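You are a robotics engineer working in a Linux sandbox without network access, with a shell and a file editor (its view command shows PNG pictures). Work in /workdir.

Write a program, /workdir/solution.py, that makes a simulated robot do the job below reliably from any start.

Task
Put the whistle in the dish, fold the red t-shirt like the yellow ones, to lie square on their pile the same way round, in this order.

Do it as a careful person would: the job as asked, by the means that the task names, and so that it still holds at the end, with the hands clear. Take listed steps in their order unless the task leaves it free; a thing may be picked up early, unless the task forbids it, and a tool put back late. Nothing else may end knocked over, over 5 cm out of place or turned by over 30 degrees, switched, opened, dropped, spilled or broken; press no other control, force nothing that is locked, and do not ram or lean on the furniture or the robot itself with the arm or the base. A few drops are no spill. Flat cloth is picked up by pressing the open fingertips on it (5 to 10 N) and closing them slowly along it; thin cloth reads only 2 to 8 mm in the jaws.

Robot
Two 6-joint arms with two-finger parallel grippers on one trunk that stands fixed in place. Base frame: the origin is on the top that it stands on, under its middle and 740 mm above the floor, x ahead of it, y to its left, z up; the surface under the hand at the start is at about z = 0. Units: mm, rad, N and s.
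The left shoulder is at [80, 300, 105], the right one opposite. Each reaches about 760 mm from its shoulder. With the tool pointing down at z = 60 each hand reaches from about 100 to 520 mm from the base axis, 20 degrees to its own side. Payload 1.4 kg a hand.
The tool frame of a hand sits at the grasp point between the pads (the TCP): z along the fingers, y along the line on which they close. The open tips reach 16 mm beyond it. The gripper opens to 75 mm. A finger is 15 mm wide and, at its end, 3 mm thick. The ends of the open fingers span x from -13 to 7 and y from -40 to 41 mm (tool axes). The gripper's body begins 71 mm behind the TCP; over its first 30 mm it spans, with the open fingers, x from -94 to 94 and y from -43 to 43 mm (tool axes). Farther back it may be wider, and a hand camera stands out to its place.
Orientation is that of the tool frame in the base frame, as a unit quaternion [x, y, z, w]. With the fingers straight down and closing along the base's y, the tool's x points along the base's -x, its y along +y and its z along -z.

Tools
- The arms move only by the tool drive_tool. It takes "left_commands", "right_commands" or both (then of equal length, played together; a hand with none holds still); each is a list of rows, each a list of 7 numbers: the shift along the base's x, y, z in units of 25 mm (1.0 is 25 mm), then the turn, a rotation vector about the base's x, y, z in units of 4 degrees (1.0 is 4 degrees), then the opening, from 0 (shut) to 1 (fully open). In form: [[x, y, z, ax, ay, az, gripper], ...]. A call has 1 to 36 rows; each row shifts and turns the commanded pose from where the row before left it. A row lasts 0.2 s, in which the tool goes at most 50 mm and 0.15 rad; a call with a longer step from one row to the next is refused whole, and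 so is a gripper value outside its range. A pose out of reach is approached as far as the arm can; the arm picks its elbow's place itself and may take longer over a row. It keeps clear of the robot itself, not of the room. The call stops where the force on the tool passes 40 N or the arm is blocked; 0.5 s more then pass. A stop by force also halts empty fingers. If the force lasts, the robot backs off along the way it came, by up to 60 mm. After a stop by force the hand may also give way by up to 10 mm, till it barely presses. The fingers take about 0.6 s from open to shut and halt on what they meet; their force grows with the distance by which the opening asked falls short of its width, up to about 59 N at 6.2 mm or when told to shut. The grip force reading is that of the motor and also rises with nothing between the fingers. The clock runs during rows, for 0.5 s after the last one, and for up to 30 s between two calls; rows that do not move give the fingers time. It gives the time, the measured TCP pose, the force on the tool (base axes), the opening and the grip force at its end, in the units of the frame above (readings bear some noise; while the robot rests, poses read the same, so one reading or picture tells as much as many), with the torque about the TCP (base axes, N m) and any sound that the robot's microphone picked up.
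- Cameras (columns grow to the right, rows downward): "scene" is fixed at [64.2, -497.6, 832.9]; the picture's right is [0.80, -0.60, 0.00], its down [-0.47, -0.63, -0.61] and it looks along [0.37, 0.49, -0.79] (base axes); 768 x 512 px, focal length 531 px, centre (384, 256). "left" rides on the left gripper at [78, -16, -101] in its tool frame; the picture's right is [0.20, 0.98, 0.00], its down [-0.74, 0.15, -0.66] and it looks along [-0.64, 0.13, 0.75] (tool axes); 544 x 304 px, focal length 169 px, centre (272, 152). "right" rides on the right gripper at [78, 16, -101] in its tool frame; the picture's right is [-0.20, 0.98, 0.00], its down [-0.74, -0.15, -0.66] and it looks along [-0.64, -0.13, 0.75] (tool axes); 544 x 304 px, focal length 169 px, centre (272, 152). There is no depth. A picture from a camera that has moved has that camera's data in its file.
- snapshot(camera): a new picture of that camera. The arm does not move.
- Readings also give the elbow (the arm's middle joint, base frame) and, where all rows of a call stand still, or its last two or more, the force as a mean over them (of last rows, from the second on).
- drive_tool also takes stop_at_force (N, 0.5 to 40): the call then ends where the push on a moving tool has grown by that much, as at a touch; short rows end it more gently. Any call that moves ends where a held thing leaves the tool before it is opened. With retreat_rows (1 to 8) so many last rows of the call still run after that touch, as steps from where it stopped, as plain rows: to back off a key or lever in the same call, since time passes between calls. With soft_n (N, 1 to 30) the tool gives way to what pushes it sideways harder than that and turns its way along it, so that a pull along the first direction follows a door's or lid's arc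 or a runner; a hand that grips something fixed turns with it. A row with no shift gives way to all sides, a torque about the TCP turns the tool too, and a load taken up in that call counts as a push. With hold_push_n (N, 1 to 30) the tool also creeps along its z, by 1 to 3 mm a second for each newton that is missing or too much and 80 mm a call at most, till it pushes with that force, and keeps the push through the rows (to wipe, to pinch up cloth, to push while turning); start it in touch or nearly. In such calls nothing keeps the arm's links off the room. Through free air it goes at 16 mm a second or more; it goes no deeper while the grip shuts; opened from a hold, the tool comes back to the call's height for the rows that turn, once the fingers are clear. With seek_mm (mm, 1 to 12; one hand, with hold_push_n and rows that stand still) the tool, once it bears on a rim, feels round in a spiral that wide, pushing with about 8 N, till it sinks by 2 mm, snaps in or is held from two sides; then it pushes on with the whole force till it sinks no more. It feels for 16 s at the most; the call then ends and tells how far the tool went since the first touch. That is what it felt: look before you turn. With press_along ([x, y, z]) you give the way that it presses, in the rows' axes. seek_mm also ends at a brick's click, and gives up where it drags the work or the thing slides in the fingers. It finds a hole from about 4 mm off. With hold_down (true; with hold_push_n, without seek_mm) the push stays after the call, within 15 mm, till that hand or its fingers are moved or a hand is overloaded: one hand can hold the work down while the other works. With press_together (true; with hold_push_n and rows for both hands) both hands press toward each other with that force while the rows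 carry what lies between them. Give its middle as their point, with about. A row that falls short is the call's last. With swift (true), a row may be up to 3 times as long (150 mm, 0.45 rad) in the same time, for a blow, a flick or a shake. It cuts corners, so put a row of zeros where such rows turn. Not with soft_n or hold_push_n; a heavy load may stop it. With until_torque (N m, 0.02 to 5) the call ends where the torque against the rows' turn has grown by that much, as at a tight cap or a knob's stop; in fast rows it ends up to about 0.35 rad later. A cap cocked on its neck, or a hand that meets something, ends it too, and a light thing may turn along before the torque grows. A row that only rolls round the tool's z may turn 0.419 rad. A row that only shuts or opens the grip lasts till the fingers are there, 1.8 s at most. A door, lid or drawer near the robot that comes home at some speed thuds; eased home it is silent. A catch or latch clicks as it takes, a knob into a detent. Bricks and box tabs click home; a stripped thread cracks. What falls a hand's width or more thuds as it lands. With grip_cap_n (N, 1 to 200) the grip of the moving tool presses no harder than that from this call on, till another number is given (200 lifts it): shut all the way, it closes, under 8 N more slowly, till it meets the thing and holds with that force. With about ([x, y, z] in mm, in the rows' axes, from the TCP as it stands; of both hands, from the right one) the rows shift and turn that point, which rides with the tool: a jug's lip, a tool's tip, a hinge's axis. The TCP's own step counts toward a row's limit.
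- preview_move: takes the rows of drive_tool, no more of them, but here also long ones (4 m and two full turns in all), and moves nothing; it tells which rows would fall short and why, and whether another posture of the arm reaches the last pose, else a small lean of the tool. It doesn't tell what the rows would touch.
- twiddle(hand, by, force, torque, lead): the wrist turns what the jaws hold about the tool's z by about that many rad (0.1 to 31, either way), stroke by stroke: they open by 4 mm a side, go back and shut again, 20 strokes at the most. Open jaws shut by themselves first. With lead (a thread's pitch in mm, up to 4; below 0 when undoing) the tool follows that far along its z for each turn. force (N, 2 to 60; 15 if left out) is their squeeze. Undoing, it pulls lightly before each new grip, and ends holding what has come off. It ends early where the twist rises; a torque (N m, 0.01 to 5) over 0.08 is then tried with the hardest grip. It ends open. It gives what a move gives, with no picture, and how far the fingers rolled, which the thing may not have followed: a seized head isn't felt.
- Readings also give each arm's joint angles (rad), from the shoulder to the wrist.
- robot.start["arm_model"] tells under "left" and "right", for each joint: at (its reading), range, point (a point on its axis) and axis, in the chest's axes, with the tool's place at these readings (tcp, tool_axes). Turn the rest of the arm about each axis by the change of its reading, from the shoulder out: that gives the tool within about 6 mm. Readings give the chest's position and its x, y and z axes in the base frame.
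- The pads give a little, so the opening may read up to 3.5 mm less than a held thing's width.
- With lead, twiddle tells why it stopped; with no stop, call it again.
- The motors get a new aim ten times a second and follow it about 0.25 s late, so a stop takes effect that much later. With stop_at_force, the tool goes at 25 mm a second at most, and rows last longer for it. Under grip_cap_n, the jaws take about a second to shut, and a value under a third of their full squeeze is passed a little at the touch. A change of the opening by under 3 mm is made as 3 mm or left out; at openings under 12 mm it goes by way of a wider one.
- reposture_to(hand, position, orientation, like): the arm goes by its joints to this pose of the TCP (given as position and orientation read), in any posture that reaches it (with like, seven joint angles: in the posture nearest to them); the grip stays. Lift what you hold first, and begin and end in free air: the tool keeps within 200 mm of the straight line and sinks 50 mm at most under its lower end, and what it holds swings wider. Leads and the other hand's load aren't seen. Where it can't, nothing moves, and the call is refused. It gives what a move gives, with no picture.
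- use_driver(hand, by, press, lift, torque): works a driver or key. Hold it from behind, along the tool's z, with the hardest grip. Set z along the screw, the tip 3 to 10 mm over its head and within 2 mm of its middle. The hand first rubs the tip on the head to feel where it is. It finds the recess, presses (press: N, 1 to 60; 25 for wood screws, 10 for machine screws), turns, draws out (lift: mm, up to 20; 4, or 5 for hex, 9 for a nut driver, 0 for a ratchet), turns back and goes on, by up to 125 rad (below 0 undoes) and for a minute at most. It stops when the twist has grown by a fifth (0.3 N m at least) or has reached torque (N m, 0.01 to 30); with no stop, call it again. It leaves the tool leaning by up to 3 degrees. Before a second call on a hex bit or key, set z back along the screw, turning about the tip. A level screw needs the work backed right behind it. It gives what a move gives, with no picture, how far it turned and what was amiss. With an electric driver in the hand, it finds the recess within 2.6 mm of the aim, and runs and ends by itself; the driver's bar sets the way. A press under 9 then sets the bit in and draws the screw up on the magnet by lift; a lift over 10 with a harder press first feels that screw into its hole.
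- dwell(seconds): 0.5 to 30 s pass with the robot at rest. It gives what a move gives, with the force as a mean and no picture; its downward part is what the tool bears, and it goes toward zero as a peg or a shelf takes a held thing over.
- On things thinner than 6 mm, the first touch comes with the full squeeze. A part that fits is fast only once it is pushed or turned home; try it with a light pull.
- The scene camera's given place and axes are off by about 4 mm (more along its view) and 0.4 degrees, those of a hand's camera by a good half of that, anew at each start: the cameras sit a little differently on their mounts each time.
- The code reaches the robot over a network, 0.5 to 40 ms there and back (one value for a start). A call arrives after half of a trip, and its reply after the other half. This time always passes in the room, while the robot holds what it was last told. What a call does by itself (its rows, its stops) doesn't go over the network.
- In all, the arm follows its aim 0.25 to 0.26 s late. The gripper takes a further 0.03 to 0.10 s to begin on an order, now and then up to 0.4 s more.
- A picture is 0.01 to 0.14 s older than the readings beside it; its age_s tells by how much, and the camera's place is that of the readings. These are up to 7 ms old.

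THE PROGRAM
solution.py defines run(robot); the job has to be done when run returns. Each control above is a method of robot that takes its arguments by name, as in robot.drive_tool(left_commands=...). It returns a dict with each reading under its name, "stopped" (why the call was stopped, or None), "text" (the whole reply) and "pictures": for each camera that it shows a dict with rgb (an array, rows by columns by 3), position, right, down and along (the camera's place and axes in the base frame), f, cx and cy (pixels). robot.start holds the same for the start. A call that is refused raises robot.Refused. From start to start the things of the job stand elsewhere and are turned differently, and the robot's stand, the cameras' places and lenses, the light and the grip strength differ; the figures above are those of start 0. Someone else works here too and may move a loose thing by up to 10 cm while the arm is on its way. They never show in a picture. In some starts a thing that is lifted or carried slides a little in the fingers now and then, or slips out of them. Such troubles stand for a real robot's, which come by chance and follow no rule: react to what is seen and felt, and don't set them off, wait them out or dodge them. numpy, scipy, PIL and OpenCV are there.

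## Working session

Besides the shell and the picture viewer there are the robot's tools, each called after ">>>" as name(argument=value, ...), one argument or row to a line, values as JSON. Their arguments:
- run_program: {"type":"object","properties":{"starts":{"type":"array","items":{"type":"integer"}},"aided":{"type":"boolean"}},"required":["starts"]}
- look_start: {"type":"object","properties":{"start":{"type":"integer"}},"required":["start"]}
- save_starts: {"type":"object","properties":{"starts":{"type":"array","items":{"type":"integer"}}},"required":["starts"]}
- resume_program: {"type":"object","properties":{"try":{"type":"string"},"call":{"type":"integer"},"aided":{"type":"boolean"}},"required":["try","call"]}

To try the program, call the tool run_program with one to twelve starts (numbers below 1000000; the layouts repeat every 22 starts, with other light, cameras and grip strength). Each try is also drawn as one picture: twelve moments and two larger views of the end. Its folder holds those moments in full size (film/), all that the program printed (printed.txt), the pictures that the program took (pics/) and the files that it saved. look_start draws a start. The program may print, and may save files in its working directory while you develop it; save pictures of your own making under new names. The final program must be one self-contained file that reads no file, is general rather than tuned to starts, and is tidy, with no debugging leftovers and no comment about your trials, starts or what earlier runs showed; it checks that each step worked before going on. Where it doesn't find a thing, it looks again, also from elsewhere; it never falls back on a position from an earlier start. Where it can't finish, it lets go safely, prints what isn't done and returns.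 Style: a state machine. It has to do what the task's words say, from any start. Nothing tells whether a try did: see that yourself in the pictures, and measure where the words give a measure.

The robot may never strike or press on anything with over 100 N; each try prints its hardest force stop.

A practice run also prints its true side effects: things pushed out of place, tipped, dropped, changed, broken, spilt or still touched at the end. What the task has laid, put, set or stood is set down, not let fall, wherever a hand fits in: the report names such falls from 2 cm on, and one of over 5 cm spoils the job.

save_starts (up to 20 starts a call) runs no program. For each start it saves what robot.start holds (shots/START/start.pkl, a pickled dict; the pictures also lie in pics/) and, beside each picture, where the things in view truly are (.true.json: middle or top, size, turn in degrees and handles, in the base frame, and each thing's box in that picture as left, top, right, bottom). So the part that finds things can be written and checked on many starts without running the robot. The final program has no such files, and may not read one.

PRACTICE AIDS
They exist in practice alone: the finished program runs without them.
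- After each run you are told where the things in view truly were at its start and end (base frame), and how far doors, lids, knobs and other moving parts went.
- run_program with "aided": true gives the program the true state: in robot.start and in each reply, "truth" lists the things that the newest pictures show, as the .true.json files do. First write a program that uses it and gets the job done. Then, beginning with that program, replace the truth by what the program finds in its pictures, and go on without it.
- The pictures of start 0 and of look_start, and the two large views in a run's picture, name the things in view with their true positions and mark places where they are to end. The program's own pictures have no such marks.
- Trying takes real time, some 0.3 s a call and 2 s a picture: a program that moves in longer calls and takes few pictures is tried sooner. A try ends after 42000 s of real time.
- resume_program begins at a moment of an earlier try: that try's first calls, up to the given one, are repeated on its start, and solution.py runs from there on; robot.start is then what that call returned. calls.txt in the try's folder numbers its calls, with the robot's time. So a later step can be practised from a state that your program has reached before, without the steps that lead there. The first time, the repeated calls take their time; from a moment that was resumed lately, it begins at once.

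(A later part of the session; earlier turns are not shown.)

```bash
cd /workdir; sed -n 340,700p src/job.py
```

```text
        """Where the hands begin to draw the hanging shirt in, and where they come down.
        The first fold is laid as far ahead as can be, which leaves both hands room for the next ones."""
        tops = self.lay_tops(lay, length, self.front + 44)
        far = min(self.plan.within_reach(h, p)[0] for h, p in tops.items())
        near = 60 + np.sqrt(max(120 ** 2 - (tops["right"][1] + 300) ** 2, (88 if lay.flap else 68) ** 2))
        if lay.flap:
            near = max(near, min(far - lay.drop - 80, 200))
        ends = pair(vec(near - 0.25 * lay.flap, tops["left"][1], 14 + 0.3 * lay.flap), vec(near, tops["right"][1], 14))
        return self.lay_tops(lay, length, min(far, near + lay.drop + 84)), ends

    def plan_grasps(self, spots, *later):
        self.plan.errors.update({h: self.eyes.error(h, s.point) for h, s in spots.items()})
        return self.plan.grasps({h: s._replace(point=self.reading(h, s.point)) for h, s in spots.items()}, *later)

    def plan_lift(self, lay):
        span = lay.spots["left"].point - lay.spots["right"].point
        swing = wrap(np.pi / 2 - bearing(span))
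        slack = max(lay.length - norm(span), 0) / 2
        tops = {h: self.lay_tops(lay, lay.length, 422)[h] + vec(0, sign * slack, 15) for h, sign in pair(-1, 1).items()}
        grasps, cost = self.plan_grasps(lay.spots, tops, swing)
        stops = self.plan.track({h: g.pose for h, g in grasps.items()}, [
            self.stop({h: at_height(lay.spots[h].point * (1 - s) + tops[h] * s, 14 + (tops[h][2] - 14) * rise) for h in HANDS},
                      {h: grasps[h].azimuth + swing * s for h in HANDS})
            for s, rise in ((0.02, 0.1), (0.15, 0.35), (0.35, 0.6), (0.55, 0.8), (0.8, 0.95), (1, 1))])
        return grasps, stops, {h: grasps[h].azimuth + swing for h in HANDS}, cost + self.plan.risk(stops)

    def can_lay(self, lay):
        if any(spot.point[0] > self.front - 20 or self.pile.holds(spot.point, 50) for spot in lay.spots.values()):
            return False
        try:
            cost = self.plan_lift(lay)[-1]
        except Stuck:
            cost = np.inf
        log("option", lay.name, [s.point.round()[:2] for s in lay.spots.values()], round(cost, 2))
        return cost < 3.5

    def miss(self, picture, grasp, tip):
        """How far the shirt's edge lies from where it was thought to, in a picture from over the place for the fingertips."""
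        view, distance = View([picture], self.cloth.level), norm(TABLE.points - tip)
        near = view.seen & (distance < 130) & (np.abs(self.cloth.depth) > 22)
        wrong = near & (view.red != self.cloth.mask) & ~TABLE.grown(self.cloth.print, 15)
        if wrong.sum() > 0.25 * near.sum() > 50 and not self.failures:
            raise Stuck("the shirt has moved")
        at_edge = norm(grasp.follow) > 5
        misses = at_edge * MISSES * ((1, 0, 0) if picture.trust == 1 else 0.35) @ turn(-grasp.bearing * UP)
        return self.cloth.shift_in(view, TABLE.points[distance < 55], 0, misses)

    def grasp(self, grasps, height=60, known=()):
        """Hover, correct the aim by what the hands' cameras show, or by the misses known, and take the shirt.
        Returns by how much each spot was missed."""
        aimed, misses = {h: self.eyes.error(h, at_height(g.pose.position, 0)) for h, g in grasps.items()}, dict(known)
        for hand, picture in self.hover_and_look({h: g.pose for h, g in grasps.items()}, height, known).items():
            misses[hand] = self.miss(picture, grasps[hand], grasps[hand].pose.tip + aimed[hand])
        for hand, grasp in grasps.items():
            error, twist = self.eyes.misreading(hand, self.arms.pose(hand).position)
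            log("  aim", hand, (aimed[hand] - error).round(), np.degrees(twist).round(), "miss", misses[hand].round())
            grasps[hand] = self.plan.corrected(hand, grasp, (aimed[hand] - error) * vec(1, 1, 0) + misses[hand], -twist)
        self.arms.take(grasps)
        return misses

    def lift(self, stops, pace):
        if self.plan.risk([{**self.arms.aim, **stop} for stop in stops]) > 3.5:
            raise Stuck("the arms have no room")
        self.arms.play(self.arms.path(stops[0], pace=(30, 0.14), by_joints=True), slack=80)
        self.arms.settle(stops[0])
        self.arms.move(*stops[1:], pace=pace, by_joints=True)
        self.arms.check_hold(stops[0])

    def span(self):
        left, right = (self.arms.pose(h).tip for h in HANDS)
        return norm(left + self.eyes.error("left", left) - right - self.eyes.error("right", right))

    def stretch(self, length):
        """Part the hands until the cloth is taut or this long. Returns how far apart they can be."""
        arms = self.arms
        while (before := self.span()) < length - 8:
            step = min((length - before) / 2, 13)
            arms.move({h: arms.aim[h]._replace(position=arms.aim[h].position + sign * step * Y)
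                       for h, sign in pair(1, -1).items()})
            pull = (arms.read("right", "force") - arms.read("left", "force"))[1] / 2
            if pull > 8 or self.span() - before < 2 or (pull > 2.4 and self.span() - before < 1.5 * step):
                return self.span() - 8
        return min(self.span(), length)

    def lay(self):
        """Hang the shirt from two points and draw it toward the robot while it comes down."""
        arms, lay = self.arms, self.choice
        grasps, stops, azimuths, _ = self.plan_lift(lay)
        self.grasp(grasps)
        self.lift(stops, (70, 0.25))
        length = lay.length if lay.flap else self.stretch(lay.length)
        tops, ends = self.lay_line(lay, length)
        log("lay", length, ends, tops)
        bends = pair(0.8 if lay.flap else 1, 1)
        stops = [self.stop({h: p + (tops[h] - p) * vec(s ** bends[h], s, s) for h, p in ends.items()}, azimuths)
                 for s in (1, 0.75, 0.5, 0.25, 0)]
        if lay.flap:
            stops += [self.stop({**ends, "left": ends["left"] + lay.flap * vec(ahead, 0, up)}, azimuths, {"left": 0.8 * ahead * Y})
                      for ahead, up in ((0.4, 0.12), (0.8, -0.05), (1, -0.3))]
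        stops = self.plan.track(arms.aim, stops)
        rows = arms.path(stops[0], pace=(48, 0.2), by_joints=True)
        rows += rows[-1:] * 4
        arms.play(rows + arms.through(stops[1:], rows[-1], pace=(55, 0.22), by_joints=True))
        arms.check_hold(HANDS)
        arms.release(HANDS, brushes={"left": X} if lay.flap else {})
        return self.did(lay.name)

    def drag_spots(self):
        """Where one hand may take the shirt, the best first: a loose end, else anywhere inside its outline."""
        cloth = self.cloth
        beside = self.table() & ~self.pile.holds(TABLE.points, 55) & ~self.dish.holds(TABLE.points, 35)
        if self.failures < 2:
            if not self.history:
                tip = cloth.extreme(Y)
            else:
                tip = cloth.ends()[0] if self.history[-1] == "drag" else cloth.extreme(X)
            if TABLE.sample(beside, tip[None]):
                yield self.spot(tip, play=1.0)
        for area, z, angle in ((beside, 0, 2.0 * len(self.history)),
                               (self.pile.holds(TABLE.points, -30), PILE_TOP, self.pile.yaw + np.pi)):
            depth = np.minimum(cloth.depth, self.front - 35 - TABLE.points[..., 0]) * area
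            inner = TABLE.points[depth > np.clip(depth.max() - 5, 15, 28)]
            for k in range(4 if len(inner) else 0):
                way = heading(angle + 2.0 * (self.failures + k))
                yield Spot.pinch(at_height(inner[(inner @ way).argmax()], z))

    def plan_drag(self):
        top = vec(335, self.left_limit() - 90, 555)
        end = top - vec(5, 520, 531)
        for spot in self.drag_spots():
            up = [at_height(spot.point * (1 - s) + top * s, z + spot.point[2] * (1 - s))
                  for s, z in ((0, 65), (0.1, 205), (0.4, 390), (1, top[2]))]
            try:
                grasps, cost = self.plan_grasps({"right": spot}, {"right": top})
                if cost < 3.5:
                    return grasps, self.plan.track({"right": grasps["right"].pose}, [
                        self.stop({"right": p}, {"right": grasps["right"].azimuth})
                        for p in up + [top + (end - top) * s for s in (0.25, 0.5, 0.75, 1)]])
            except Stuck:
                continue
        raise Stuck("the shirt is out of reach")

    def drag_out(self):
        """Lift the shirt by one point and lay it out in a line, so that a far corner comes to its end."""
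        grasps, stops = self.plan_drag()
        if self.cloth.level > PILE_TOP:
            self.arms.travel(pair(self.arms.parked("left", 1), self.arms.parked("right")))
        self.grasp(grasps, 100)
        self.lift(stops[:4], (90, 0.28))
        self.arms.move(*stops[4:], pace=(65, 0.25), by_joints=True)
        self.arms.check_hold(["right"])
        self.arms.release(["right"], 0.45)
        return self.did("drag")

    # ---- Folding

    def first_fold(self):
        """A point of the folded edge, the direction across the shirt, and how far in the collar's middle and the hem's corner lie."""
        fit = self.fit
        near = [self.cloth.extreme(-fit.rotation[:, 0], fit.place(vec(-FOLD_U, y, 0)), 60) for y in (-340, -50)]
        across = np.cross(unit(near[1] - near[0]), UP)
        return near[0], across, *((fit.place(np.array([(0, -412, 0), (150, 0, 0)])) - near[0]) @ across)

    def half_folded(self):
        if self.fit.shape is not SIDEWAYS or self.cloth.face_up:
            return False
        collar, hem = self.first_fold()[2:]
        log("first fold: collar", collar, "hem", hem, self.cloth.area)
        return self.fit.score > 0.62 and abs(collar - FOLD_U) < 22 and abs(hem - 146 - FOLD_U) < 32

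    def squared(self, length, tolerance, widest):
        """Whether the shirt is a tidy rectangle of this length and of the pile's width."""
        box = self.cloth.box(np.pi / 2)
        log("squared", box, self.cloth.excess(box), self.cloth.cover(box))
        return (abs(2 * box.half[0] - length) < tolerance and 150 < 2 * box.half[1] < widest
                and self.cloth.excess(box).max() < 24 and self.cloth.cover(box) > 0.9)

    def dragged(self, drag, points):
        """How far points of the shirt's trailing end have truly come in a drag by about so much. It turns as it strays aside."""
        view, way = View([self.eyes.picture("scene")], 6), unit(drag)
        tail = (self.cloth.depth > -45) & ((TABLE.points - self.cloth.extreme(-way)) @ way < 70)
        moved = self.cloth.shift_in(view, TABLE.points[tail] + drag, drag, MISSES)
        log("dragged", drag, moved - drag)
        middle, angle = sum(points.values()) / 2, 0.03 + 0.003 * (moved - drag) @ np.cross(way, UP)
        return {h: moved + angle * np.cross(UP, p - middle) for h, p in points.items()}

    def turn_over(self, spots, goals, drag=0 * X):
        """Carry two spots of an edge in an arc to their goals, like the page of a book; drag the shirt first."""
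        onward = unit(sum(goals[h] - s.point for h, s in spots.items()) * vec(1, 1, 0))
        spans = {h: (goals[h] - s.point) @ onward for h, s in spots.items()}

        def stop(grasps, angle, shifts):
            share = np.interp(angle, (0.6, 2.6), (0, 1))
            return self.stop({h: goals[h] + shifts[h] - span * onward * (1 + np.cos(angle)) / 2
                              + min(0.45 * span, 150) * np.sin(angle) * UP for h, span in spans.items()},
                             {h: g.azimuth + share * flip_roll(g.bearing, onward) for h, g in grasps.items()},
                             dict.fromkeys(HANDS, 0.85 * share * np.cross(UP, onward)))

        def route(grasps, moved=pair(drag, drag)):
            pull, steps = drag + 16 * unit(drag), int(np.ceil(norm(drag) / 45))
            pulls = [min(k / steps, 1) * pull for k in range(steps + 2)] if steps else [drag]
            places = [(0.6, pair(shift, shift)) for shift in pulls]
            places += [(0.6 + (np.pi - 0.6) * s, {h: pull + (moved[h] - pull) * s for h in HANDS}) for s in np.linspace(0, 1, 9)[1:]]
            return self.plan.track({h: g.pose for h, g in grasps.items()}, [stop(grasps, *place) for place in places])

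        later = ({h: p + drag for h, p in goals.items()}, 0.0, onward)
        self.rehearse(route(self.plan_grasps(spots, *later)[0])[-1])
        grasps, cost = self.plan_grasps(spots, *later)
        self.grasp(grasps)
        stops = route(grasps)
        log("turn", [s.point.round() for s in spots.values()], goals, drag, cost, self.plan.risk(stops))
        poses([{h: g.pose for h, g in grasps.items()}] + stops)
        self.lift(stops[:-8] if drag.any() else stops, (35, 0.2))
        if drag.any():
            stops = route(grasps, self.dragged(drag, goals))
            peek(self)
            self.arms.move(*stops[-8:], pace=(35, 0.2), by_joints=True)
            self.arms.check_hold(HANDS)
        self.arms.arrive(stops[-1])
        peek(self)
        self.arms.release(HANDS, brushes=dict.fromkeys(HANDS, onward))

    def fold_second_side(self):
        """Turn the far side over, a little farther at the hem than at the sleeve, which keeps it shut later on."""
        edge, across, collar, hem = self.first_fold()
        spots = pair(self.hem_corner(), self.spot(self.cloth.nearest_edge(self.fit.place(vec(236, -291, 0))),
                                                  self.fit.rotation @ heading(np.pi + 0.3), 23, play=0.3, tilt=0.15))
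        pleats = np.clip(collar + 214 - (spots["right"].point - edge) @ across, 0, 20)
        widths = pair(np.clip(hem - 76, 146, 158), np.clip(2 * collar - 6, 161, 167) - pleats / 2)
        log("second: d", [(s.point - edge) @ across for s in spots.values()], "collar", collar, "hem", hem)
        left, right = (s.point + (widths[h] - (s.point - edge) @ across) * across for h, s in spots.items())
        self.turn_over(spots, {h: mirrored(s.point, left, np.cross(unit(left - right), UP)) + 15 * UP for h, s in spots.items()})
        return self.did("second side")

    def fold_in_half(self):
        """Draw the strip by its hem to where both hands have room, and lay the hem on the shoulders."""
        box = self.cloth.box(np.pi / 2)
        along, sides = heading(box.yaw), pair(heading(box.yaw - np.pi / 2), heading(box.yaw + np.pi / 2))
        depth = 26 + 3 * self.failures
        spots = {h: Spot(self.cloth.inside_corner(along, side, depth, 22), box.yaw + np.pi + 0.14, 0.3, depth + 21.0,
                         (0.17, 0.08, 0), -0.25 * side * (h == "right")) for h, side in sides.items()}
        half = norm(spots["left"].point - spots["right"].point) / 2 + 3
        middle = box.centre - (box.half[0] - depth - 18) * along + 4 * sides["left"] + 20 * UP
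        goals = {h: middle + half * side for h, side in sides.items()}
        distance = max(min(self.fold_limit(), 20) - box.centre[1], 0)
        ahead = np.clip(290 - box.centre[0] - distance * along[0], 0, 0.14 * distance)
        self.turn_over(spots, goals, distance * along + ahead * X)
        return self.did("half")

    def stack_route(self, box, grasps, points):
        """Stops for the hands that hold the folded shirt at these points: nine up and over to the pile, the rest down on it."""
        pile, along, out = self.pile, heading(box.yaw), heading(self.pile.yaw)
        start, collar = sum(points.values()) / 2, box.local(self.cloth.collar(box))
        offsets = {h: 1.03 * (p - start) for h, p in points.items()}
        hang, swing = box.local(start)[0] - collar[0], wrap(pile.yaw + np.pi - box.yaw)
        edge = pile.centre - FOLDED_HALF[0] * out + 0.3 * collar[1] * np.cross(UP, out) + pile.top * UP

        def frame(swung, flipped):
            return turn(swing * swung * UP) @ turn(np.pi * flipped * np.cross(along, UP))

        def upright(z):
            """The place at this height over the pile that is nearest to its rear edge and within the left hand's reach."""
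            place = edge - 12 * np.cross(UP, out) + z * UP
            tip = self.reading("left", place + frame(1, 0.5) @ offsets["left"])
            return place + out * ((self.plan.within_reach("left", tip - 8 * out, 3) - tip) @ out - 4)

        def stop(centre, swung, flipped):
            ridges = {h: heading(g.bearing + np.pi / 2) for h, g in grasps.items()}
            return (self.stop({h: centre + frame(swung, flipped) @ offset for h, offset in offsets.items()},
                              {h: g.azimuth + swing * swung + flip_roll(g.bearing, -along) * flipped for h, g in grasps.items()},
                              dict.fromkeys(HANDS, 1.4 * np.cross(UP, out) * max(flipped - 0.5, 0)), 3),
                    {h: (ridges[h] @ g.pose.axes, frame(swung, flipped) @ ridges[h]) for h, g in grasps.items()})

        top, over, touch = start - 0.6 * hang * along + (hang + 90) * UP, upright(hang + 52), upright(hang - 2)
        end = edge + (100 + hang / 2) * out + 23 * UP
        places = [(start + (top - start) * vec(s * s, s * s, s), 0, s / 2) for s in (0.2, 0.45, 0.7, 1)]
        places += [(top + (over - top) * s, min(1.25 * s, 1), 0.5) for s in (0.2, 0.4, 0.6, 0.8, 1)]
        places += [(touch + (end - touch) * vec(s, s, s ** 1.25), 1, 0.5 + s / 2) for s in np.linspace(0, 1, 7)]
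        log("route", list(points.values()), hang, pile, end)
        return self.plan.track({h: g.pose for h, g in grasps.items()}, *zip(*(stop(*place) for place in places)))

    def near_corner(self, point, end, side, depth):
        """The place for the right hand inside a corner of the folded shirt, as it sees it from over this point."""
        pose = Pose.from_tip(self.reading("right", point) + 25 * end - 15 * side, tool_frame(bearing(side), 0.45), 0.3)
        view = View([self.hover_and_look({"right": pose}, 75)["right"]], self.cloth.level)
        return Cloth(view, 2000).inside_corner(end, -side, depth, 40)

    def stack(self):
        """Lift the folded shirt by its fold, set its collar on that of the pile and lay it down from there."""
        arms, box, depth = self.arms, self.cloth.box(np.pi / 2), 32 + 4 * self.failures
        along, side, inward = heading(box.yaw), heading(box.yaw - np.pi / 2), box.yaw + np.pi + 0.17
        points = {h: self.cloth.rim(box.centre + aside * side, along) + depth * heading(inward) for h, aside in pair(60, -60).items()}
        spots = {h: Spot(points[h], inward, 0.15, depth + 22.0, (0.28, 0.2), lean * side) for h, lean in pair(-0.25, 0.45).items()}
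        miss = np.clip(self.near_corner(points["right"], along, side, depth + 3) - points["right"], -25, 25)
        pile = self.pile = self.search(find_pile, self.table(), keep(self, self.look_at_pile()))
        out = heading(pile.yaw)
        later = ({h: pile.centre + 75 * out + aside * np.cross(UP, out) for h, aside in pair(60, -60).items()},
                 wrap(pile.yaw + np.pi - box.yaw), -along)
        self.rehearse(self.stack_route(box, self.plan_grasps(spots, *later)[0], points)[-1])
        grasps, cost = self.plan_grasps(spots, *later)
        misses = self.grasp(grasps, known={"right": miss})
        points = {h: p + misses[h] for h, p in points.items()}
        if min(map(arms.width, HANDS)) < 4.2 and self.failures < 2:
            raise Stuck("a hand does not hold all layers")
        stops = self.stack_route(box, grasps, points)
        log("stack", cost, self.plan.risk(stops))
        poses([{h: g.pose for h, g in grasps.items()}] + stops)
        self.lift(stops[:9], (35, 0.2))
        arms.arrive(stops[8])
        peek(self)
        arms.play(arms.through(stops[9:], pace=(28, 0.2), by_joints=True), slack=80)
        arms.check_hold(HANDS)
        arms.arrive(stops[-1])
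        peek(self)
        arms.release(HANDS, 0.42, pair(out, out + 0.45 * UP))
        self.did("stack")
        return "check_pile"

    def check_pile(self):
        """A shirt that does not lie neatly on the pile is taken off and folded anew."""
        pictures = self.look_at_pile() + [self.eyes.picture("scene")]
        pictures[-1].trust = 0.05
        keep(self, pictures)
        self.cloth = Cloth(View(pictures, PILE_TOP + 10, 40))
        flaw = max(self.cloth.flaws(self.pile).values())
        log("ON PILE", self.cloth.box(self.pile.yaw), self.pile, flaw, self.cloth.flaws(self.pile))
        dump(self, pictures, PILE_TOP + 10, 40)
        if flaw >= min(FIRST_DEMAND + 0.04 * (self.history.count("stack") - 1), 1) and self.spent() < 0.72:
            return "inspect"
        self.shirt_done = flaw < 1
        return "find_whistle" if self.shirt_done else "done"


def run(robot):
    Job(Traced(robot)).run()
```

```bash
cd /workdir; cat src/shirt.py; cat dev/trace.py; cat dev/ed.py
```

```text
class Cloth:
    """The red shirt as it lies on the table."""

    def __init__(self, view, least_area=8000):
        parts = blobs(TABLE.closed(TABLE.opened(view.red, 3), 5))
        if not parts or parts[0].sum() * TABLE.cell ** 2 < least_area:
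            raise Stuck("the red shirt is not in sight")
        near = TABLE.grown(parts[0], 30)
        red = np.any([part for part in parts if (part & near).any()], axis=0)
        white = (view.whiteness > 0.2) & TABLE.closed(red, 75)
        self.mask = ndimage.binary_fill_holes(TABLE.closed(red | white, 5))
        self.print = TABLE.opened(self.mask & ~red & (view.light > np.median(view.light[red]) + 0.45), 3)
        self.level, self.red, self.light = view.level, red, np.float32(view.light)
        self.points = TABLE.points[self.mask]
        self.centre = self.points.mean(axis=0)
        self.area = len(self.points) * TABLE.cell ** 2
        self.face_up = self.print.sum() * TABLE.cell ** 2 > 250
        self.depth = cv2.GaussianBlur(TABLE.depth(self.mask), (0, 0), 1.5)
        slope = -np.stack(np.gradient(self.depth), axis=-1)
        self.normals = slope / (norm(slope)[..., None] + 1e-6)
        rim = TABLE.grown(self.mask, 8) & ~self.mask
        self.hidden = (rim & ~view.seen).sum() / rim.sum()

    def extreme(self, outward, near=None, radius=50):
        """The cloth's farthest point in a direction, or the farthest one near a given point."""
        points = self.points
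        if near is not None:
            distances = norm(points - near)
            points = points[distances < max(radius, distances.min() + 15)]
        reach = points @ outward
        return points[reach > reach.max() - 3].mean(axis=0)

    def shift_in(self, view, points, guess, misses):
        """How far the outline has shifted at these points of a newer view: the guess, plus the miss that fits best."""
        points = points[TABLE.sample(view.seen, points) > 0]
        wrong = TABLE.sample(self.mask, points - guess - misses[:, None]) != TABLE.sample(view.red, points)
        return guess + misses[(wrong.sum(axis=1) * TABLE.cell ** 2 + 15 * norm(misses)).argmin()]

    def nearest_edge(self, point):
        rim = TABLE.points[np.abs(self.depth) < TABLE.cell]
        return rim[norm(rim - point).argmin()]

    def inward(self, point):
        return unit(self.points[norm(self.points - point) < 60].mean(axis=0) - point)

    def inside_corner(self, end, side, from_end, from_side):
        """The point so far inside the cloth from the edges that face these two directions."""
        reach = self.points @ end
        across = (self.points @ side)[np.abs(reach - reach.max() + 45) < 10].max() - from_side
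        return self.rim(across * side, end) - from_end * end

    def rim(self, point, way):
        """Where a line through the point leaves the cloth for good."""
        aside = norm(np.cross(self.points - point, way))
        return point + way * ((self.points[aside < aside.min() + 6] - point) @ way).max()

    def collar(self, box):
        """The point midway between the collar's tips, at the rear end of the folded shirt's rectangle."""
        tips = [self.extreme(-heading(box.yaw), box.centre + turn(box.yaw * UP) @ vec(-box.half[0], side, 0), 40)
                for side in (-56, 56)]
        middle = box.local(sum(tips) / 2)
        return box.centre + turn(box.yaw * UP) @ vec(middle[0], np.clip(middle[1], -10, 10), 0)

    def ends(self):
        """The two points that lie farthest apart, the left one first."""
        ways = heading(np.radians(np.arange(0, 180, 5)))
        way = ways[np.ptp(self.points @ ways.T, axis=0).argmax()]
        return self.extreme(way), self.extreme(-way)

    def box(self, yaw):
        """The rectangle that the cloth's straight edges follow, with its yaw nearest to the given one."""
        def edges(k):
            local = self.points @ turn(yaw * UP)
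            places = np.percentile(local[:, 1 - k], range(10, 91, 8), method="nearest")
            lanes = [local[np.abs(local[:, 1 - k] - at) < 4, k] for at in places]
            return places, np.array([(lane.min() - 0.5, lane.max() + 0.5) for lane in lanes])

        yaw += wrap(TABLE.rectangle(TABLE.opened(self.mask, 25)).yaw - yaw, np.pi / 2)
        places, sides = edges(1)
        yaw += np.clip(np.polyfit(places, sides.mean(axis=1), 1)[0], -0.2, 0.2)
        low, high = np.transpose([np.median(edges(k)[1], axis=0) for k in (0, 1)])
        return Block(turn(yaw * UP) @ at_height(low + high, 0) / 2, yaw, (high - low) / 2, 0.0)

    def excess(self, box):
        """How far the cloth sticks out of a rectangle, along it and across it."""
        return np.abs(box.local(self.points)[:, :2]).max(axis=0) - box.half

    def cover(self, box):
        """The share of a rectangle that the cloth covers."""
        return self.mask[box.holds(TABLE.points)].mean()

    def neckline(self, box):
        """The lowest point of the collar's double seam, in the axes of the folded shirt's rectangle."""
        seams = np.minimum(cv2.morphologyEx(self.light, cv2.MORPH_BLACKHAT, TABLE.disc(6)), 0.2)
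        seams *= (self.depth > 6) & ~TABLE.grown(self.print, 10)
        places = Grid((10 - box.half[0], -50), (70 - box.half[0], 51), 2.5).points.reshape(-1, 1, 3)
        arcs = (places - 40 * X + radius * heading(np.linspace(-1.1, 1.1, 21)) for radius in (40, 52, 55, 58))
        inner, *outer = (TABLE.sample(seams, box.centre + arc @ turn(-box.yaw * UP), 1).mean(axis=1) for arc in arcs)
        return places[(inner + np.max(outer, axis=0)).argmax(), 0]

    def creases(self, box):
        """How much the shading varies over the folded shirt's plain parts, apart from its rim and collar."""
        marks = TABLE.grown(~self.red & (self.depth > 12), 10) | (norm(box.local(TABLE.points) + box.half[0] * X) < 72)
        plain = (self.depth > 20) & ~marks
        return detail(self.light, plain)[plain].std() if plain.any() else np.inf

    def flaws(self, pile):
        """The flaws of the shirt as it lies folded on the pile, each as a share of what is allowed."""
        if not self.face_up:
            return {"print": np.inf}
        box = self.box(pile.yaw)
        on_pile, size = pile.local(self.points)[:, :2], np.ptp(box.local(self.points)[:, :2], axis=0)
        return {"edges": np.abs(np.array([on_pile.max(axis=0), -on_pile.min(axis=0)]) - FOLDED_HALF).max() / 24,
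                "size": max(*np.abs(size - 2 * FOLDED_HALF), *2 * (FOLDED_HALF - box.half)) / 24,
                "outline": (self.excess(box) / (18, 15)).max(),
                "turn": abs(box.yaw - pile.yaw) / 0.14,
                "squareness": (1 - self.area / size.prod()) / 0.22,
                "creases": self.creases(box) / 0.075,
                "print": np.abs(box.local(TABLE.points[self.print]).mean(axis=0) - 42 * X).max() / 30,
                "collar": abs(self.neckline(box)[1]) / 24}


def trace(corners, step):
    """Evenly spaced points round a counter-clockwise polygon, and the outward normals there."""
    points, normals = [], []
    for a, b in zip(corners, np.roll(corners, -1, axis=0)):
        count = max(round(norm(b - a) / step), 1)
        points += [a + (b - a) * (k + 0.5) / count for k in range(count)]
        normals += [np.cross(unit(b - a), UP)] * count
    return np.array(points), np.array(normals)


class Shape:
    """The outline of the shirt when it has been laid out in a certain way (x ahead, y to the left).

    The edge nearer than x = loose is the one that the hands let go of, and may lie anyhow."""

    def __init__(self, name, corners, loose, give):
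        self.name, self.loose, self.give = name, loose, give
        self.corners = np.array(corners, float) @ np.eye(2, 3)
        outline, normals = trace(self.corners, 12)
        firm = outline[:, 0] > loose
        self.outline, self.normals = outline[firm], normals[firm]
        self.middle = outline.mean(axis=0)
        self.knots = self.middle + np.array([(x, y, 0) for x in range(-180, 181, 120) for y in range(-240, 241, 120)])

    def basis(self, points):
        """The ways in which the shape can be bent, stretched and shifted."""
        bumps = np.exp(-(norm(points[..., None, :] - self.knots) / 130) ** 2)
        return np.concatenate([self.give * bumps, 0.006 * self.give * (points - self.middle)[..., :2],
                               30 + 0 * points[..., :1]], axis=-1)


SLANT = ((0, 0), (185, 150), (200, 120), (285, 130), (275, 275), (245, 350), (180, 425), (110, 455), (0, 490))
BY_SLEEVES = Shape("by sleeves", ((-15, -235), (15, -240), (75, -205), (85, -158), (335, -150), (335, 150), (85, 158),
                                  (75, 205), (15, 240), (-15, 235)), 0, 8)
HEM_RIGHT = Shape("hem right", SLANT, 5, 14)
HEM_LEFT = Shape("hem left", [(x, -y) for x, y in SLANT[::-1]], 5, 14)
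SIDEWAYS = Shape("sideways", ((-115, -395), (-56, -427), (0, -412), (56, -427), (128, -388), (248, -310), (198, -232),
                              (155, -245), (150, 0), (-115, 0)), -70, 8)
SHAPES = (BY_SLEEVES, HEM_RIGHT, HEM_LEFT, SIDEWAYS)


class Fit:
    """A shape, placed and bent so as to follow the cloth's outline."""

    def __init__(self, cloth, shape):
        self.cloth, self.shape = cloth, shape
        _, self.middle, angle = max((self.placing(a) for a in np.radians(np.arange(-30, 31, 5))), key=lambda p: p[0])
        self.rotation = turn(angle * UP)
        basis = shape.basis(shape.outline)
        self.bend = np.zeros((basis.shape[1], 2))
        for spread in (30, 30, 22, 22, 16, 16, 12, 12):
            depth, normals, agree = self.compare()
            weights = agree / (1 + (depth / np.where(depth > 0, 2 * spread, spread)) ** 2) ** 2 / 8 ** 2
            rows = (basis[:, :, None] * normals[:, None, :]).reshape(len(basis), -1)
            wanted = depth + rows @ self.bend.ravel()
            self.bend = np.linalg.solve((rows.T * weights) @ rows + np.eye(rows.shape[1]),
                                        (rows.T * weights) @ wanted).reshape(-1, 2)
        depth, _, agree = self.compare()
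        self.matched = agree * np.exp(-(depth / 9) ** 2)
        region = self.region(self.place(trace(shape.corners, 10)[0]))
        near = ((TABLE.points - self.middle) @ self.rotation + shape.middle)[..., 0] < shape.loose + 20
        self.odd = ((region != cloth.mask) * np.where(near, 0.3, 1)).sum() / region.sum()
        self.score = self.matched.mean() - 2 * self.odd - 0.005 * (self.bend ** 2).sum()

    def placing(self, angle):
        """Where the stiff shape fits best at this angle: how well, the place of its middle, the angle."""
        cloth, shape, cell, half = self.cloth, self.shape, 4 * TABLE.cell, 32
        edge = np.exp(-(cloth.depth / 22) ** 2)[..., None] * cloth.normals
        image = cv2.blur(np.float32(np.dstack([edge, cloth.mask])), (4, 4))[::4, ::4]
        rotation = turn(angle * UP)

        def cells(points):
            return np.int32(((points - shape.middle) @ rotation.T)[:, :2] / cell + half + 0.5)

        layers = np.zeros((3, 2 * half + 1, 2 * half + 1), np.float32)
        layers[(slice(2), *cells(shape.outline).T)] = (shape.normals @ rotation.T)[:, :2].T
        cv2.fillPoly(layers[2], [cells(shape.corners)[:, ::-1]], 0.2)
        image = np.pad(image, ((half, half), (half, half), (0, 0)))
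        _, score, _, at = cv2.minMaxLoc(cv2.matchTemplate(image, np.dstack(layers), cv2.TM_CCORR))
        return score, TABLE.low + cell * vec(at[1], at[0], 0), angle

    def place(self, points):
        """Where points of the shape lie on the table."""
        return (self.middle + (points - self.shape.middle) @ self.rotation.T
                + self.shape.basis(points) @ self.bend @ np.eye(2, 3))

    def region(self, points):
        cells = np.int32((points - TABLE.low)[:, 1::-1] / TABLE.cell + 0.5)
        return cv2.fillPoly(np.zeros(self.cloth.mask.shape, np.uint8), [cells], 1) > 0

    def compare(self):
        """For the shape's outline: how deep in the cloth, the cloth's normal, and how well they agree."""
        points = self.place(self.shape.outline)
        normals = np.stack([TABLE.sample(self.cloth.normals[..., k], points, 1) for k in (0, 1)], axis=-1)
        cosine = (normals * (self.shape.normals @ self.rotation.T)[:, :2]).sum(axis=-1)
        return TABLE.sample(self.cloth.depth, points, 1), normals, np.clip((cosine - 0.6) / 0.25, 0, 1)

# ---- development only: logs every call and saves the readings with each picture
import time as _time, builtins as _b, json as _json, pickle as _pickle
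_LOG=[]
def log(*a):
    if not _LOG: _LOG.append(open('log.txt','w'))
    _b.print(*map(_fmt,a),file=_LOG[0],flush=True)
def _fmt(v):
    if isinstance(v,Block): return f"<{v.centre[0]:.0f},{v.centre[1]:.0f} {np.degrees(v.yaw):.0f}d {2*v.half[0]:.0f}x{2*v.half[1]:.0f}>"
    if isinstance(v,dict): return '{'+' '.join(f'{k}:{_fmt(x)}' for k,x in v.items())+'}'
    if isinstance(v,(list,tuple,np.ndarray)): return '['+','.join(_fmt(x) for x in v)+']'
    if isinstance(v,(float,np.floating)): return f'{v:.0f}' if abs(v)>=20 or np.isinf(v) or v==round(v) else f'{v:.2f}'
    return str(v)
class Traced:
    def __init__(self,robot):
        self.r=robot; self.start=dict(robot.start); self.Refused=robot.Refused; self.w0=_time.time(); self.n=0; self.shots=0
        if 'left_position' not in self.start: self.start.update(robot.dwell(seconds=0.5))
        self.start.setdefault('arm_model',ARM_MODEL); self.last=self.start; self.truth=self.start.get('truth')
    def __getattr__(self,name):
        def call(**k):
            r=getattr(self.r,name)(**k); self.n+=1
            if r.get('truth'): self.truth=r['truth']
            if name=='preview_move':
                if 'short' in r['text']: log('   preview:',r['text'].replace('\n',' / ')[:200])
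            elif name=='snapshot':
                self.shots+=1
                _json.dump({k_:v for k_,v in self.last.items() if k_ not in ('pictures','text','arm_model','truth')}|{'truth':self.truth,'camera':k['camera']},open(f'state_{self.shots:03d}.json','w'))
                s=self.shirt()
                log(f"[{self.n}] snap {self.shots} {k['camera']}",{a:s[a] for a in ('own_corners','neck','lies_open','top_z') if a in s} if s and k['camera']=='scene' else '')
            else:
                self.last=r; hs=[h for h in HANDS if h+'_commands' in k] or HANDS
                extra=[l[:160] for l in r['text'].split('\n') if not l.startswith(('left_','right_','time','chest')) and 'joints allow' not in l]
                log(f"[{self.n}] w{_time.time()-self.w0:.0f} t{r['time']}",*[f"| {h[0]} {np.round(r[h+'_position']).astype(int).tolist()} F{np.round(r[h+'_force']).astype(int).tolist()} w{r[h+'_gripper_width']} g{r[h+'_grip_force']:.0f}" for h in hs],r['stopped'] or '',*extra)
            return r
        return call
    def shirt(self):
        for t in self.truth or []:
            if t['name']=='red t-shirt': return t
MOST_SECONDS=6800; FIRST_DEMAND=0
def variant(job):
    return ''
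def peek(job):
    log('PEEK',job.robot.shots+1)
    n=job.robot.shots+1; P={c:job.robot.snapshot(camera=c)['pictures'][c] for c in ('scene',)+HANDS}
    for p in P.values(): p['rgb']=cv2.imencode('.jpg',np.uint8(p['rgb']),[1,97])[1]
    _pickle.dump(dict(pics=P,pile=tuple(job.pile),neutral=job.eyes.neutral,readings={k:v for k,v in job.arms.readings.items() if k.startswith(HANDS)}),open(f'peek_{n:03d}.pkl','wb'))
def keep(job,pictures):
    job.kept=getattr(job,'kept',0)+1
    _pickle.dump(dict(pics=[{**vars(p),'rgb':np.uint8(p.rgb)} for p in pictures],truth=job.robot.truth,pile=tuple(job.pile),history=list(job.history)),open(f'over_{job.kept:02d}.pkl','wb'))
    return pictures
def dump(job,pictures,z=6,choosy=3):
    C,Q=(np.array(a) for a in zip(*(p.flatten(TABLE,z) for p in pictures))); W=(Q/(Q.max(0)+1e-9))[...,None]**choosy
    c=(C*W).sum(0)/(W.sum(0)+1e-12); im=np.uint8(np.clip(np.exp(c)*125-8,0,255)*(Q.max(0)>0)[...,None])
    job.dumps=getattr(job,'dumps',0)+1; f=job.fit; s=job.robot.shirt()
    _pickle.dump(dict(im=im,colours=np.float16(c),quality=np.float16(Q.max(0)),history=list(job.history),failures=job.failures,truth=job.robot.truth,call=job.robot.n,
        outline=f.place(f.shape.outline),matched=f.matched,score=f.score,shape=f.shape.name,pile=tuple(job.pile),dish=tuple(job.dish),front=job.front,errors=job.eyes.errors,grain=np.float16(job.eyes.grain),weight=job.eyes.weight>0),open(f'look_{job.dumps:02d}.pkl','wb'))
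    log('LOOK',job.dumps,'call',job.robot.n,job.history[-1:],f'{f.shape.name} {f.score:.2f} area {job.cloth.area:.0f} print {job.cloth.print.sum()*6.25:.0f} hidden {job.cloth.hidden:.2f} trust',[p.trust for p in pictures])

def poses(stops):
    for st in stops: log('     ',*[f"{h[0]} {_fmt(p.tip.round())} z{_fmt(p.axes[:,2].round(1))} y{_fmt(p.axes[:,1].round(1))}" for h,p in st.items()])
def where():
    import traceback,sys
    tb=sys.exc_info()[2]; names=[f.name for f in traceback.extract_tb(tb)][2:]
    while tb.tb_next: tb=tb.tb_next
    v=tb.tb_frame.f_locals
    return '@'+'>'.join(n for n in names if n[0]!='<')+(f" {v['hand']} {_fmt(np.reshape(v['positions'],(-1,3))[0])} {_fmt(v['axes'][0].T.round(1))}" if 'positions' in v else '')
def edit(p,*pairs):
    s=open(p).read()
    for a,b in pairs:
        assert s.count(a)==1,(p,a,s.count(a)); s=s.replace(a,b)
    open(p,'w').write(s)
def between(p,a,b,new):
    s=open(p).read(); i=s.index(a); j=s.index(b,i) if b else len(s); open(p,'w').write(s[:i]+new+s[j:])
```

```bash
cd /workdir; cat src/base.py src/motion.py
```

```text
import contextlib
import time
from collections import namedtuple

import cv2
import numpy as np
from scipy import ndimage, optimize
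from scipy.spatial.transform import Rotation

HANDS = ("left", "right")
X, Y, UP = np.eye(3)
OPEN_MM, TIP_MM = 75.0, 16.0


def vec(*values):
    return np.array(values, float)


def at_height(point, z):
    return vec(point[0], point[1], z)


def norm(v):
    return np.linalg.norm(v, axis=-1)


def unit(v):
    return np.asarray(v, float) / max(norm(v), 1e-9)


def heading(angle):
    return np.stack([np.cos(angle), np.sin(angle), np.zeros_like(angle, float)], axis=-1)


def bearing(v):
    return np.arctan2(v[..., 1], v[..., 0])


def wrap(angle, period=2 * np.pi):
    return (angle + period / 2) % period - period / 2


def other(hand):
    return "left" if hand == "right" else "right"


def turn(rotvec):
    return Rotation.from_rotvec(rotvec).as_matrix()


def turn_between(r0, r1):
    return Rotation.from_matrix(r1 @ r0.T).as_rotvec()


def tool_frame(azimuth, lean=0.0):
    """Fingers down, leaning toward the azimuth and closing across it."""
    angles = np.stack(np.broadcast_arrays(azimuth, np.pi - lean), axis=-1)
    return Rotation.from_euler("ZY", angles).as_matrix()


def gap(centres, radii, other_centres, other_radii):
    """Least distance between two sets of balls; leading axes are kept."""
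    distances = norm(centres[..., :, None, :] - other_centres[..., None, :, :])
    return (distances - radii[:, None] - other_radii).min(axis=(-1, -2))


class Kinematics:
    """One arm: yaw, three parallel pitch joints, wrist swing and tool roll. Takes stacks of poses."""

    UPPER, FORE, WRIST, BEND = 264.0, 252.2, 74.0, 0.2402
    SHOULDER = (20.0, 105.0)
    TOOL = vec(44.0, 0.0, 166.3)
    # Balls that stand for the arm: on its base (height), on its links (link, along it, outward) and on the hand (tool frame).
    BASE_BALLS = {30: 45, 65: 45}
    LINK_BALLS = {(0, 0, 0): 50, (0, 53, 0): 45, (0, 106, 0): 42, (0, 158, 0): 42, (0, 211, 0): 44, (0, 264, 0): 52,
                  (1, 35, 45): 54, (1, 88, 41): 39, (1, 140, 26): 37, (1, 200, 12): 45, (1, 253, 0): 46,
                  (2, 52, 63): 34, (2, 80, 69): 33, (2, 71, 0): 40}
    HAND_BALLS = {(-44, 0, -128): 33, (-54, 5, -92): 38, (-76, 22, -70): 23, (-76, -22, -70): 23, (-18, 22, -70): 23,
                  (-18, -22, -70): 23, (84, 18, -107): 20, (45, 11, -115): 14, (12, 6, -122): 14,
                  (-25, 0, -38): 28, (-3, 0, 0): 15}
    RADII = vec(*BASE_BALLS.values(), *LINK_BALLS.values(), *HAND_BALLS.values())

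    def __init__(self, hand, model):
        self.sign = -1.0 if hand == "left" else 1.0
        self.base = at_height(model["point"][0], 0.0)
        limits = np.delete(np.array(model["range"]), 2, axis=0)
        limits[0] = np.sort(self.sign * limits[0])
        limits[2, 0] = self.BEND + 0.4
        limits[4] -= np.pi / 2
        self.low, self.high = limits.T

    def from_readings(self, angles):
        q = np.delete(np.array(angles, float), 2)
        q[4] -= np.pi / 2
        q[[0, 4, 5]] *= self.sign
        return q

    def links(self, q):
        """Shoulder, elbow, wrist, swing joint and TCP, and the tool's axes."""
        yaw, lift, elbow, wrist, swing, roll = np.moveaxis(q, -1, 0)
        out = heading(yaw)
        points = [self.base + self.SHOULDER[0] * out + self.SHOULDER[1] * UP]
        pitches = (lift, lift + elbow - self.BEND, lift + elbow + wrist)
        for length, pitch in zip((self.UPPER, self.FORE, self.WRIST), pitches):
            points.append(points[-1] + length * (np.sin(pitch)[..., None] * out + np.cos(pitch)[..., None] * UP))
        axes = (turn(yaw[..., None] * UP)
                @ Rotation.from_euler("YXZ", np.stack([pitches[2], swing, roll], axis=-1)).as_matrix())
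        return points + [points[-1] + axes @ self.TOOL], axes

    def forward(self, q):
        points, axes = self.links(q)
        return points[-1], axes

    def inverse(self, position, axes):
        """Joint angles for a pose, and their least margin to the limits (< 0: out of reach)."""
        swing = position - axes @ self.TOOL - self.base
        yaw = bearing(swing)
        out = np.einsum("...i,...ij->...j", heading(yaw), axes)
        side = np.einsum("...i,...ij->...j", heading(yaw + np.pi / 2), axes)
        pitch = wrap(np.arctan2(out[..., 2], axes[..., 2, 2]) - 0.75 * np.pi) + 0.75 * np.pi
        r = norm(swing[..., :2]) - self.SHOULDER[0] - self.WRIST * np.sin(pitch)
        z = swing[..., 2] - self.SHOULDER[1] - self.WRIST * np.cos(pitch)
        cosine = (r * r + z * z - self.UPPER ** 2 - self.FORE ** 2) / (2 * self.UPPER * self.FORE)
        elbow = np.arccos(np.clip(cosine, -1, 1))
        lift = np.arctan2(r, z) - np.arctan2(self.FORE * np.sin(elbow), self.UPPER + self.FORE * np.cos(elbow))
        q = np.stack([yaw, lift, elbow + self.BEND, pitch - lift - elbow - self.BEND,
                      -np.arcsin(np.clip(side[..., 2], -1, 1)), np.arctan2(side[..., 0], side[..., 1])], axis=-1)
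        margin = np.minimum(q - self.low, self.high - q).min(axis=-1) - np.maximum(cosine - 1, 0)
        return q, np.minimum(margin, norm(swing[..., :2]) / 300)

    def azimuth(self, position):
        return bearing(position - self.base)

    def balls(self, q):
        """Centres of balls of RADII that stand for the arm, from its base to the fingertips."""
        points, axes = self.links(q)
        ways = [(b - a) / norm(b - a)[..., None] for a, b in zip(points, points[1:4])]
        backs = [np.cross(way, heading(q[..., 0] + np.pi / 2)) for way in ways]
        return np.stack([0 * points[0] + self.base + z * UP for z in self.BASE_BALLS]
                        + [points[k] + along * ways[k] + out * backs[k] for k, along, out in self.LINK_BALLS]
                        + [points[-1] + axes @ vec(x, self.sign * y, z) for x, y, z in self.HAND_BALLS], axis=-2)


# Joint angles from which the hand cameras overlook the table: the first pair suits the shirt, the second the pile and the dish.
LOOKOUTS = ({"left": vec(0.19, 0.05, 0.91, 1.38, 0.93, -1.7), "right": vec(-1.25, -0.16, 1.25, 1.38, -0.39, 1.66)},
            {"left": vec(0.45, 0.08, 1.05, 1.32, 0.63, -1.65), "right": vec(-0.13, -0.16, 1.49, 1.32, -0.68, 1.43)},
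            {"left": vec(-0.3, -0.2, 1.1, 1.38, 0.5, -1.5), "right": vec(-1.6, -0.3, 1.3, 1.38, -0.2, 1.6)},
            {"left": vec(-0.04, -0.18, 1.1, 1.33, -0.15, 1.65), "right": vec(-0.26, -0.23, 1.18, 1.31, 0.09, 1.72)})
LEFT_CAMERA = vec(78, -16, -101)


class Arms:
    """Plays paths of tool poses on both arms and keeps the newest readings."""

    LINE, QUICK = (48.0, 0.14), (100.0, 0.3)

    def __init__(self, robot):
        self.robot = robot
        self.readings = robot.start
        self.plan = Planner(robot.start["arm_model"])
        self.kin = self.plan.kin
        self.grip = {h: min(self.width(h) / OPEN_MM, 1.0) for h in HANDS}
        self.aim = {h: self.pose(h) for h in HANDS}

    def read(self, hand, name):
        return np.array(self.readings[f"{hand}_{name}"], float)

    def width(self, hand):
        return float(self.read(hand, "gripper_width"))

    def pose(self, hand):
        axes = Rotation.from_quat(self.read(hand, "orientation")).as_matrix()
        return Pose(self.read(hand, "position"), axes, self.grip[hand])

    def joints(self, hand):
        return self.kin[hand].from_readings(self.read(hand, "joint angles"))

    def path(self, goals, start=None, pace=LINE, by_joints=False):
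        """Rows of poses that take the hands to their goals together."""
        start = start or self.aim

        def poses(hand, count):
            a, b, kin = start[hand], goals[hand], self.kin[hand]
            shares = np.arange(count + 1) / count
            if by_joints:
                qa, qb = kin.inverse(*a[:2])[0], kin.inverse(*b[:2])[0]
                return [Pose(*kin.forward(qa + (qb - qa) * s), b.grip) for s in shares]
            swing = turn_between(a.axes, b.axes)
            return [Pose(a.position + (b.position - a.position) * s, turn(swing * s) @ a.axes, b.grip)
                    for s in shares]

        count = 1
        while True:
            tracks = {h: poses(h, count) for h in goals}
            excess = max(max(norm(b.position - a.position) / pace[0],
                             norm(turn_between(a.axes, b.axes)) / pace[1])
                         for track in tracks.values() for a, b in zip(track, track[1:]))
            if excess <= 1:
                return [{h: tracks[h][k] for h in goals} for k in range(1, count + 1)]
            count = max(count + 1, int(count * excess))

    def through(self, stops, start=None, **how):
        """One path through several sets of goals."""
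        rows = []
        for goals in stops:
            rows += self.path(goals, rows[-1] if rows else start, **how)
        return rows

    def commands(self, rows, start):
        result = {}
        for hand in rows[0]:
            track = [start[hand]] + [row[hand] for row in rows]
            result[f"{hand}_commands"] = [
                [*map(float, (b.position - a.position) / 25),
                 *map(float, np.degrees(turn_between(a.axes, b.axes)) / 4), float(b.grip)]
                for a, b in zip(track, track[1:])]
        return result

    def settle(self, hands, sunk=0.0):
        """Take the measured poses as the ones aimed at, or as lying so far over them."""
        self.aim.update(self.shifted(hands, -sunk * UP))

    def play(self, rows, slack=45.0, **options):
        for first in range(0, len(rows), 36):
            part = rows[first:first + 36]
            commands = self.commands(part, self.aim)
            steps = np.abs(np.concatenate(list(commands.values())))
            long = norm(steps[:, :3]).max() > 1.98 or norm(steps[:, 3:6]).max() > 2.1
            self.readings = self.robot.drive_tool(**commands, **options, **({"swift": True} if long else {}))
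            self.aim.update(part[-1])
            self.grip.update({h: p.grip for h, p in part[-1].items()})
            short = any(norm(self.pose(h).position - p.position) > slack for h, p in part[-1].items())
            if self.readings["stopped"] or short:
                self.settle(part[-1])
                raise Stuck(self.readings["stopped"] or "a hand fell short of its goal")

    def move(self, *stops, **how):
        self.play(self.through(stops, **how))

    def arrive(self, goals):
        """Make up for what the soft joints have left the hands short of their goals."""
        for _ in range(2):
            misses = {h: goal.tip - self.pose(h).tip for h, goal in goals.items()}
            if max(map(norm, misses.values())) > 4:
                self.play(self.path({h: self.aim[h]._replace(position=self.aim[h].position + np.clip(0.9 * miss, -14, 14))
                                     for h, miss in misses.items()}, pace=(8, 0.14)), slack=80)

    def shifted(self, hands, shift, grip=None):
        poses = {h: self.pose(h) for h in hands}
        return {h: Pose(p.position + shift, p.axes, p.grip if grip is None else grip) for h, p in poses.items()}

    def parked(self, hand, lookout=0):
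        return Pose(*self.kin[hand].forward(LOOKOUTS[lookout][hand]), self.grip[hand])

    def part(self):
        """Take arms that have come close away from each other."""
        self.settle(HANDS)
        self.move(*({h: Pose(*self.kin[h].forward(q), self.grip[h]) for h, q in joints.items()}
                    for joints in self.plan.parting({h: self.joints(h) for h in HANDS})), by_joints=True)

    def travel(self, *stops):
        """Through free air by the joints: both arms together or, where that is safer, one after the other."""
        alone = {h: [{h: stop[h]} for stop in stops] for h in stops[0]}
        routes, costed = [[stops]], []
        for h in alone if len(alone) == 2 else ():
            routes += [[alone[h], alone[other(h)]], [[{h: self.parked(h)}], alone[other(h)], alone[h]]]
        for route in routes:
            legs, rows = [], [self.aim]
            for leg in route:
                legs.append(self.through(leg, rows[-1], pace=self.QUICK, by_joints=True))
                rows += [{**rows[-1], **row} for row in legs[-1]]
            costed.append((self.plan.risk(rows) + 0.4 * len(route), legs))
        for leg in min(costed, key=lambda entry: entry[0])[1]:
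            self.play(leg)
        self.settle(alone)

    def hover(self, poses, height, descent=90):
        """Bring the hands to so far over these poses, from above."""
        self.travel(*self.plan.track(poses, [{h: p._replace(position=p.position + z * UP) for h, p in poses.items()}
                                             for z in sorted({height, height + descent})])[::-1])

    def take(self, grasps):
        """Set the fingertips down and close them along the table."""
        down, press = {h: g.pose for h, g in grasps.items()}, dict(hold_push_n=6, press_along=[0, 0, -1], grip_cap_n=200)
        rows = self.path({h: p._replace(position=p.position + 22 * UP) for h, p in down.items()}, pace=(18, 0.14))
        self.play(rows + self.path(down, rows[-1], pace=(8.1, 0.14)), slack=50)
        rows = [{h: Pose(down[h].position + shut * (g.follow + g.pose.axes[:, 0]), down[h].axes, g.pose.grip * (1 - shut))
                 for h, g in grasps.items()} for shut in [0] * 7 + [0.25, 0.5, 0.75, 1, 1]]
        try:
            self.play(rows, slack=70, **press)
        except Stuck:
            if "left the tool" not in str(self.readings["stopped"]):
                raise
            self.play([self.shifted(grasps, 0, 0.0)] * 4, **press)
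        self.settle(grasps, 12.0)
        self.check_hold(grasps)

    def check_hold(self, hands):
        if any(self.width(h) < (0.6 if self.read(h, "grip_force") > 4 else 2) for h in hands):
            raise Stuck("a hand is empty")

    def release(self, hands, grip=0.3, brushes=()):
        """Open a little, draw the fingers out along their length or brush the cloth's edge flat with them, and rise."""
        start = {h: self.aim[h]._replace(grip=grip) for h in hands}
        rows = [{h: p._replace(position=p.position - 0.6 * k * p.axes[:, 2]) for h, p in start.items()} for k in (1, 2, 3, 4)]
        away = {h: (27 + grip * OPEN_MM / 2) * brushes[h] + max(2.2 * self.width(h), 9) * UP if h in brushes
                else -30 * p.axes[:, 2] for h, p in start.items()}
        stops = self.plan.track(start, [{h: p._replace(position=p.position + away[h] + up * UP + self.outward(h, p) * share)
                                         for h, p in start.items()} for up, share in ((0, 0.4), (55, 1))])
        self.play(rows + self.through(stops, rows[-1], pace=(30, 0.2), by_joints=True), slack=80)
        self.settle(hands)

    def outward(self, hand, pose):
        """The shift that takes a hand out of the cramped ring round its arm's base."""
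        reach = (pose.position - self.kin[hand].base) * vec(1, 1, 0)
        return unit(reach) * max(160 - norm(reach), 0)
```

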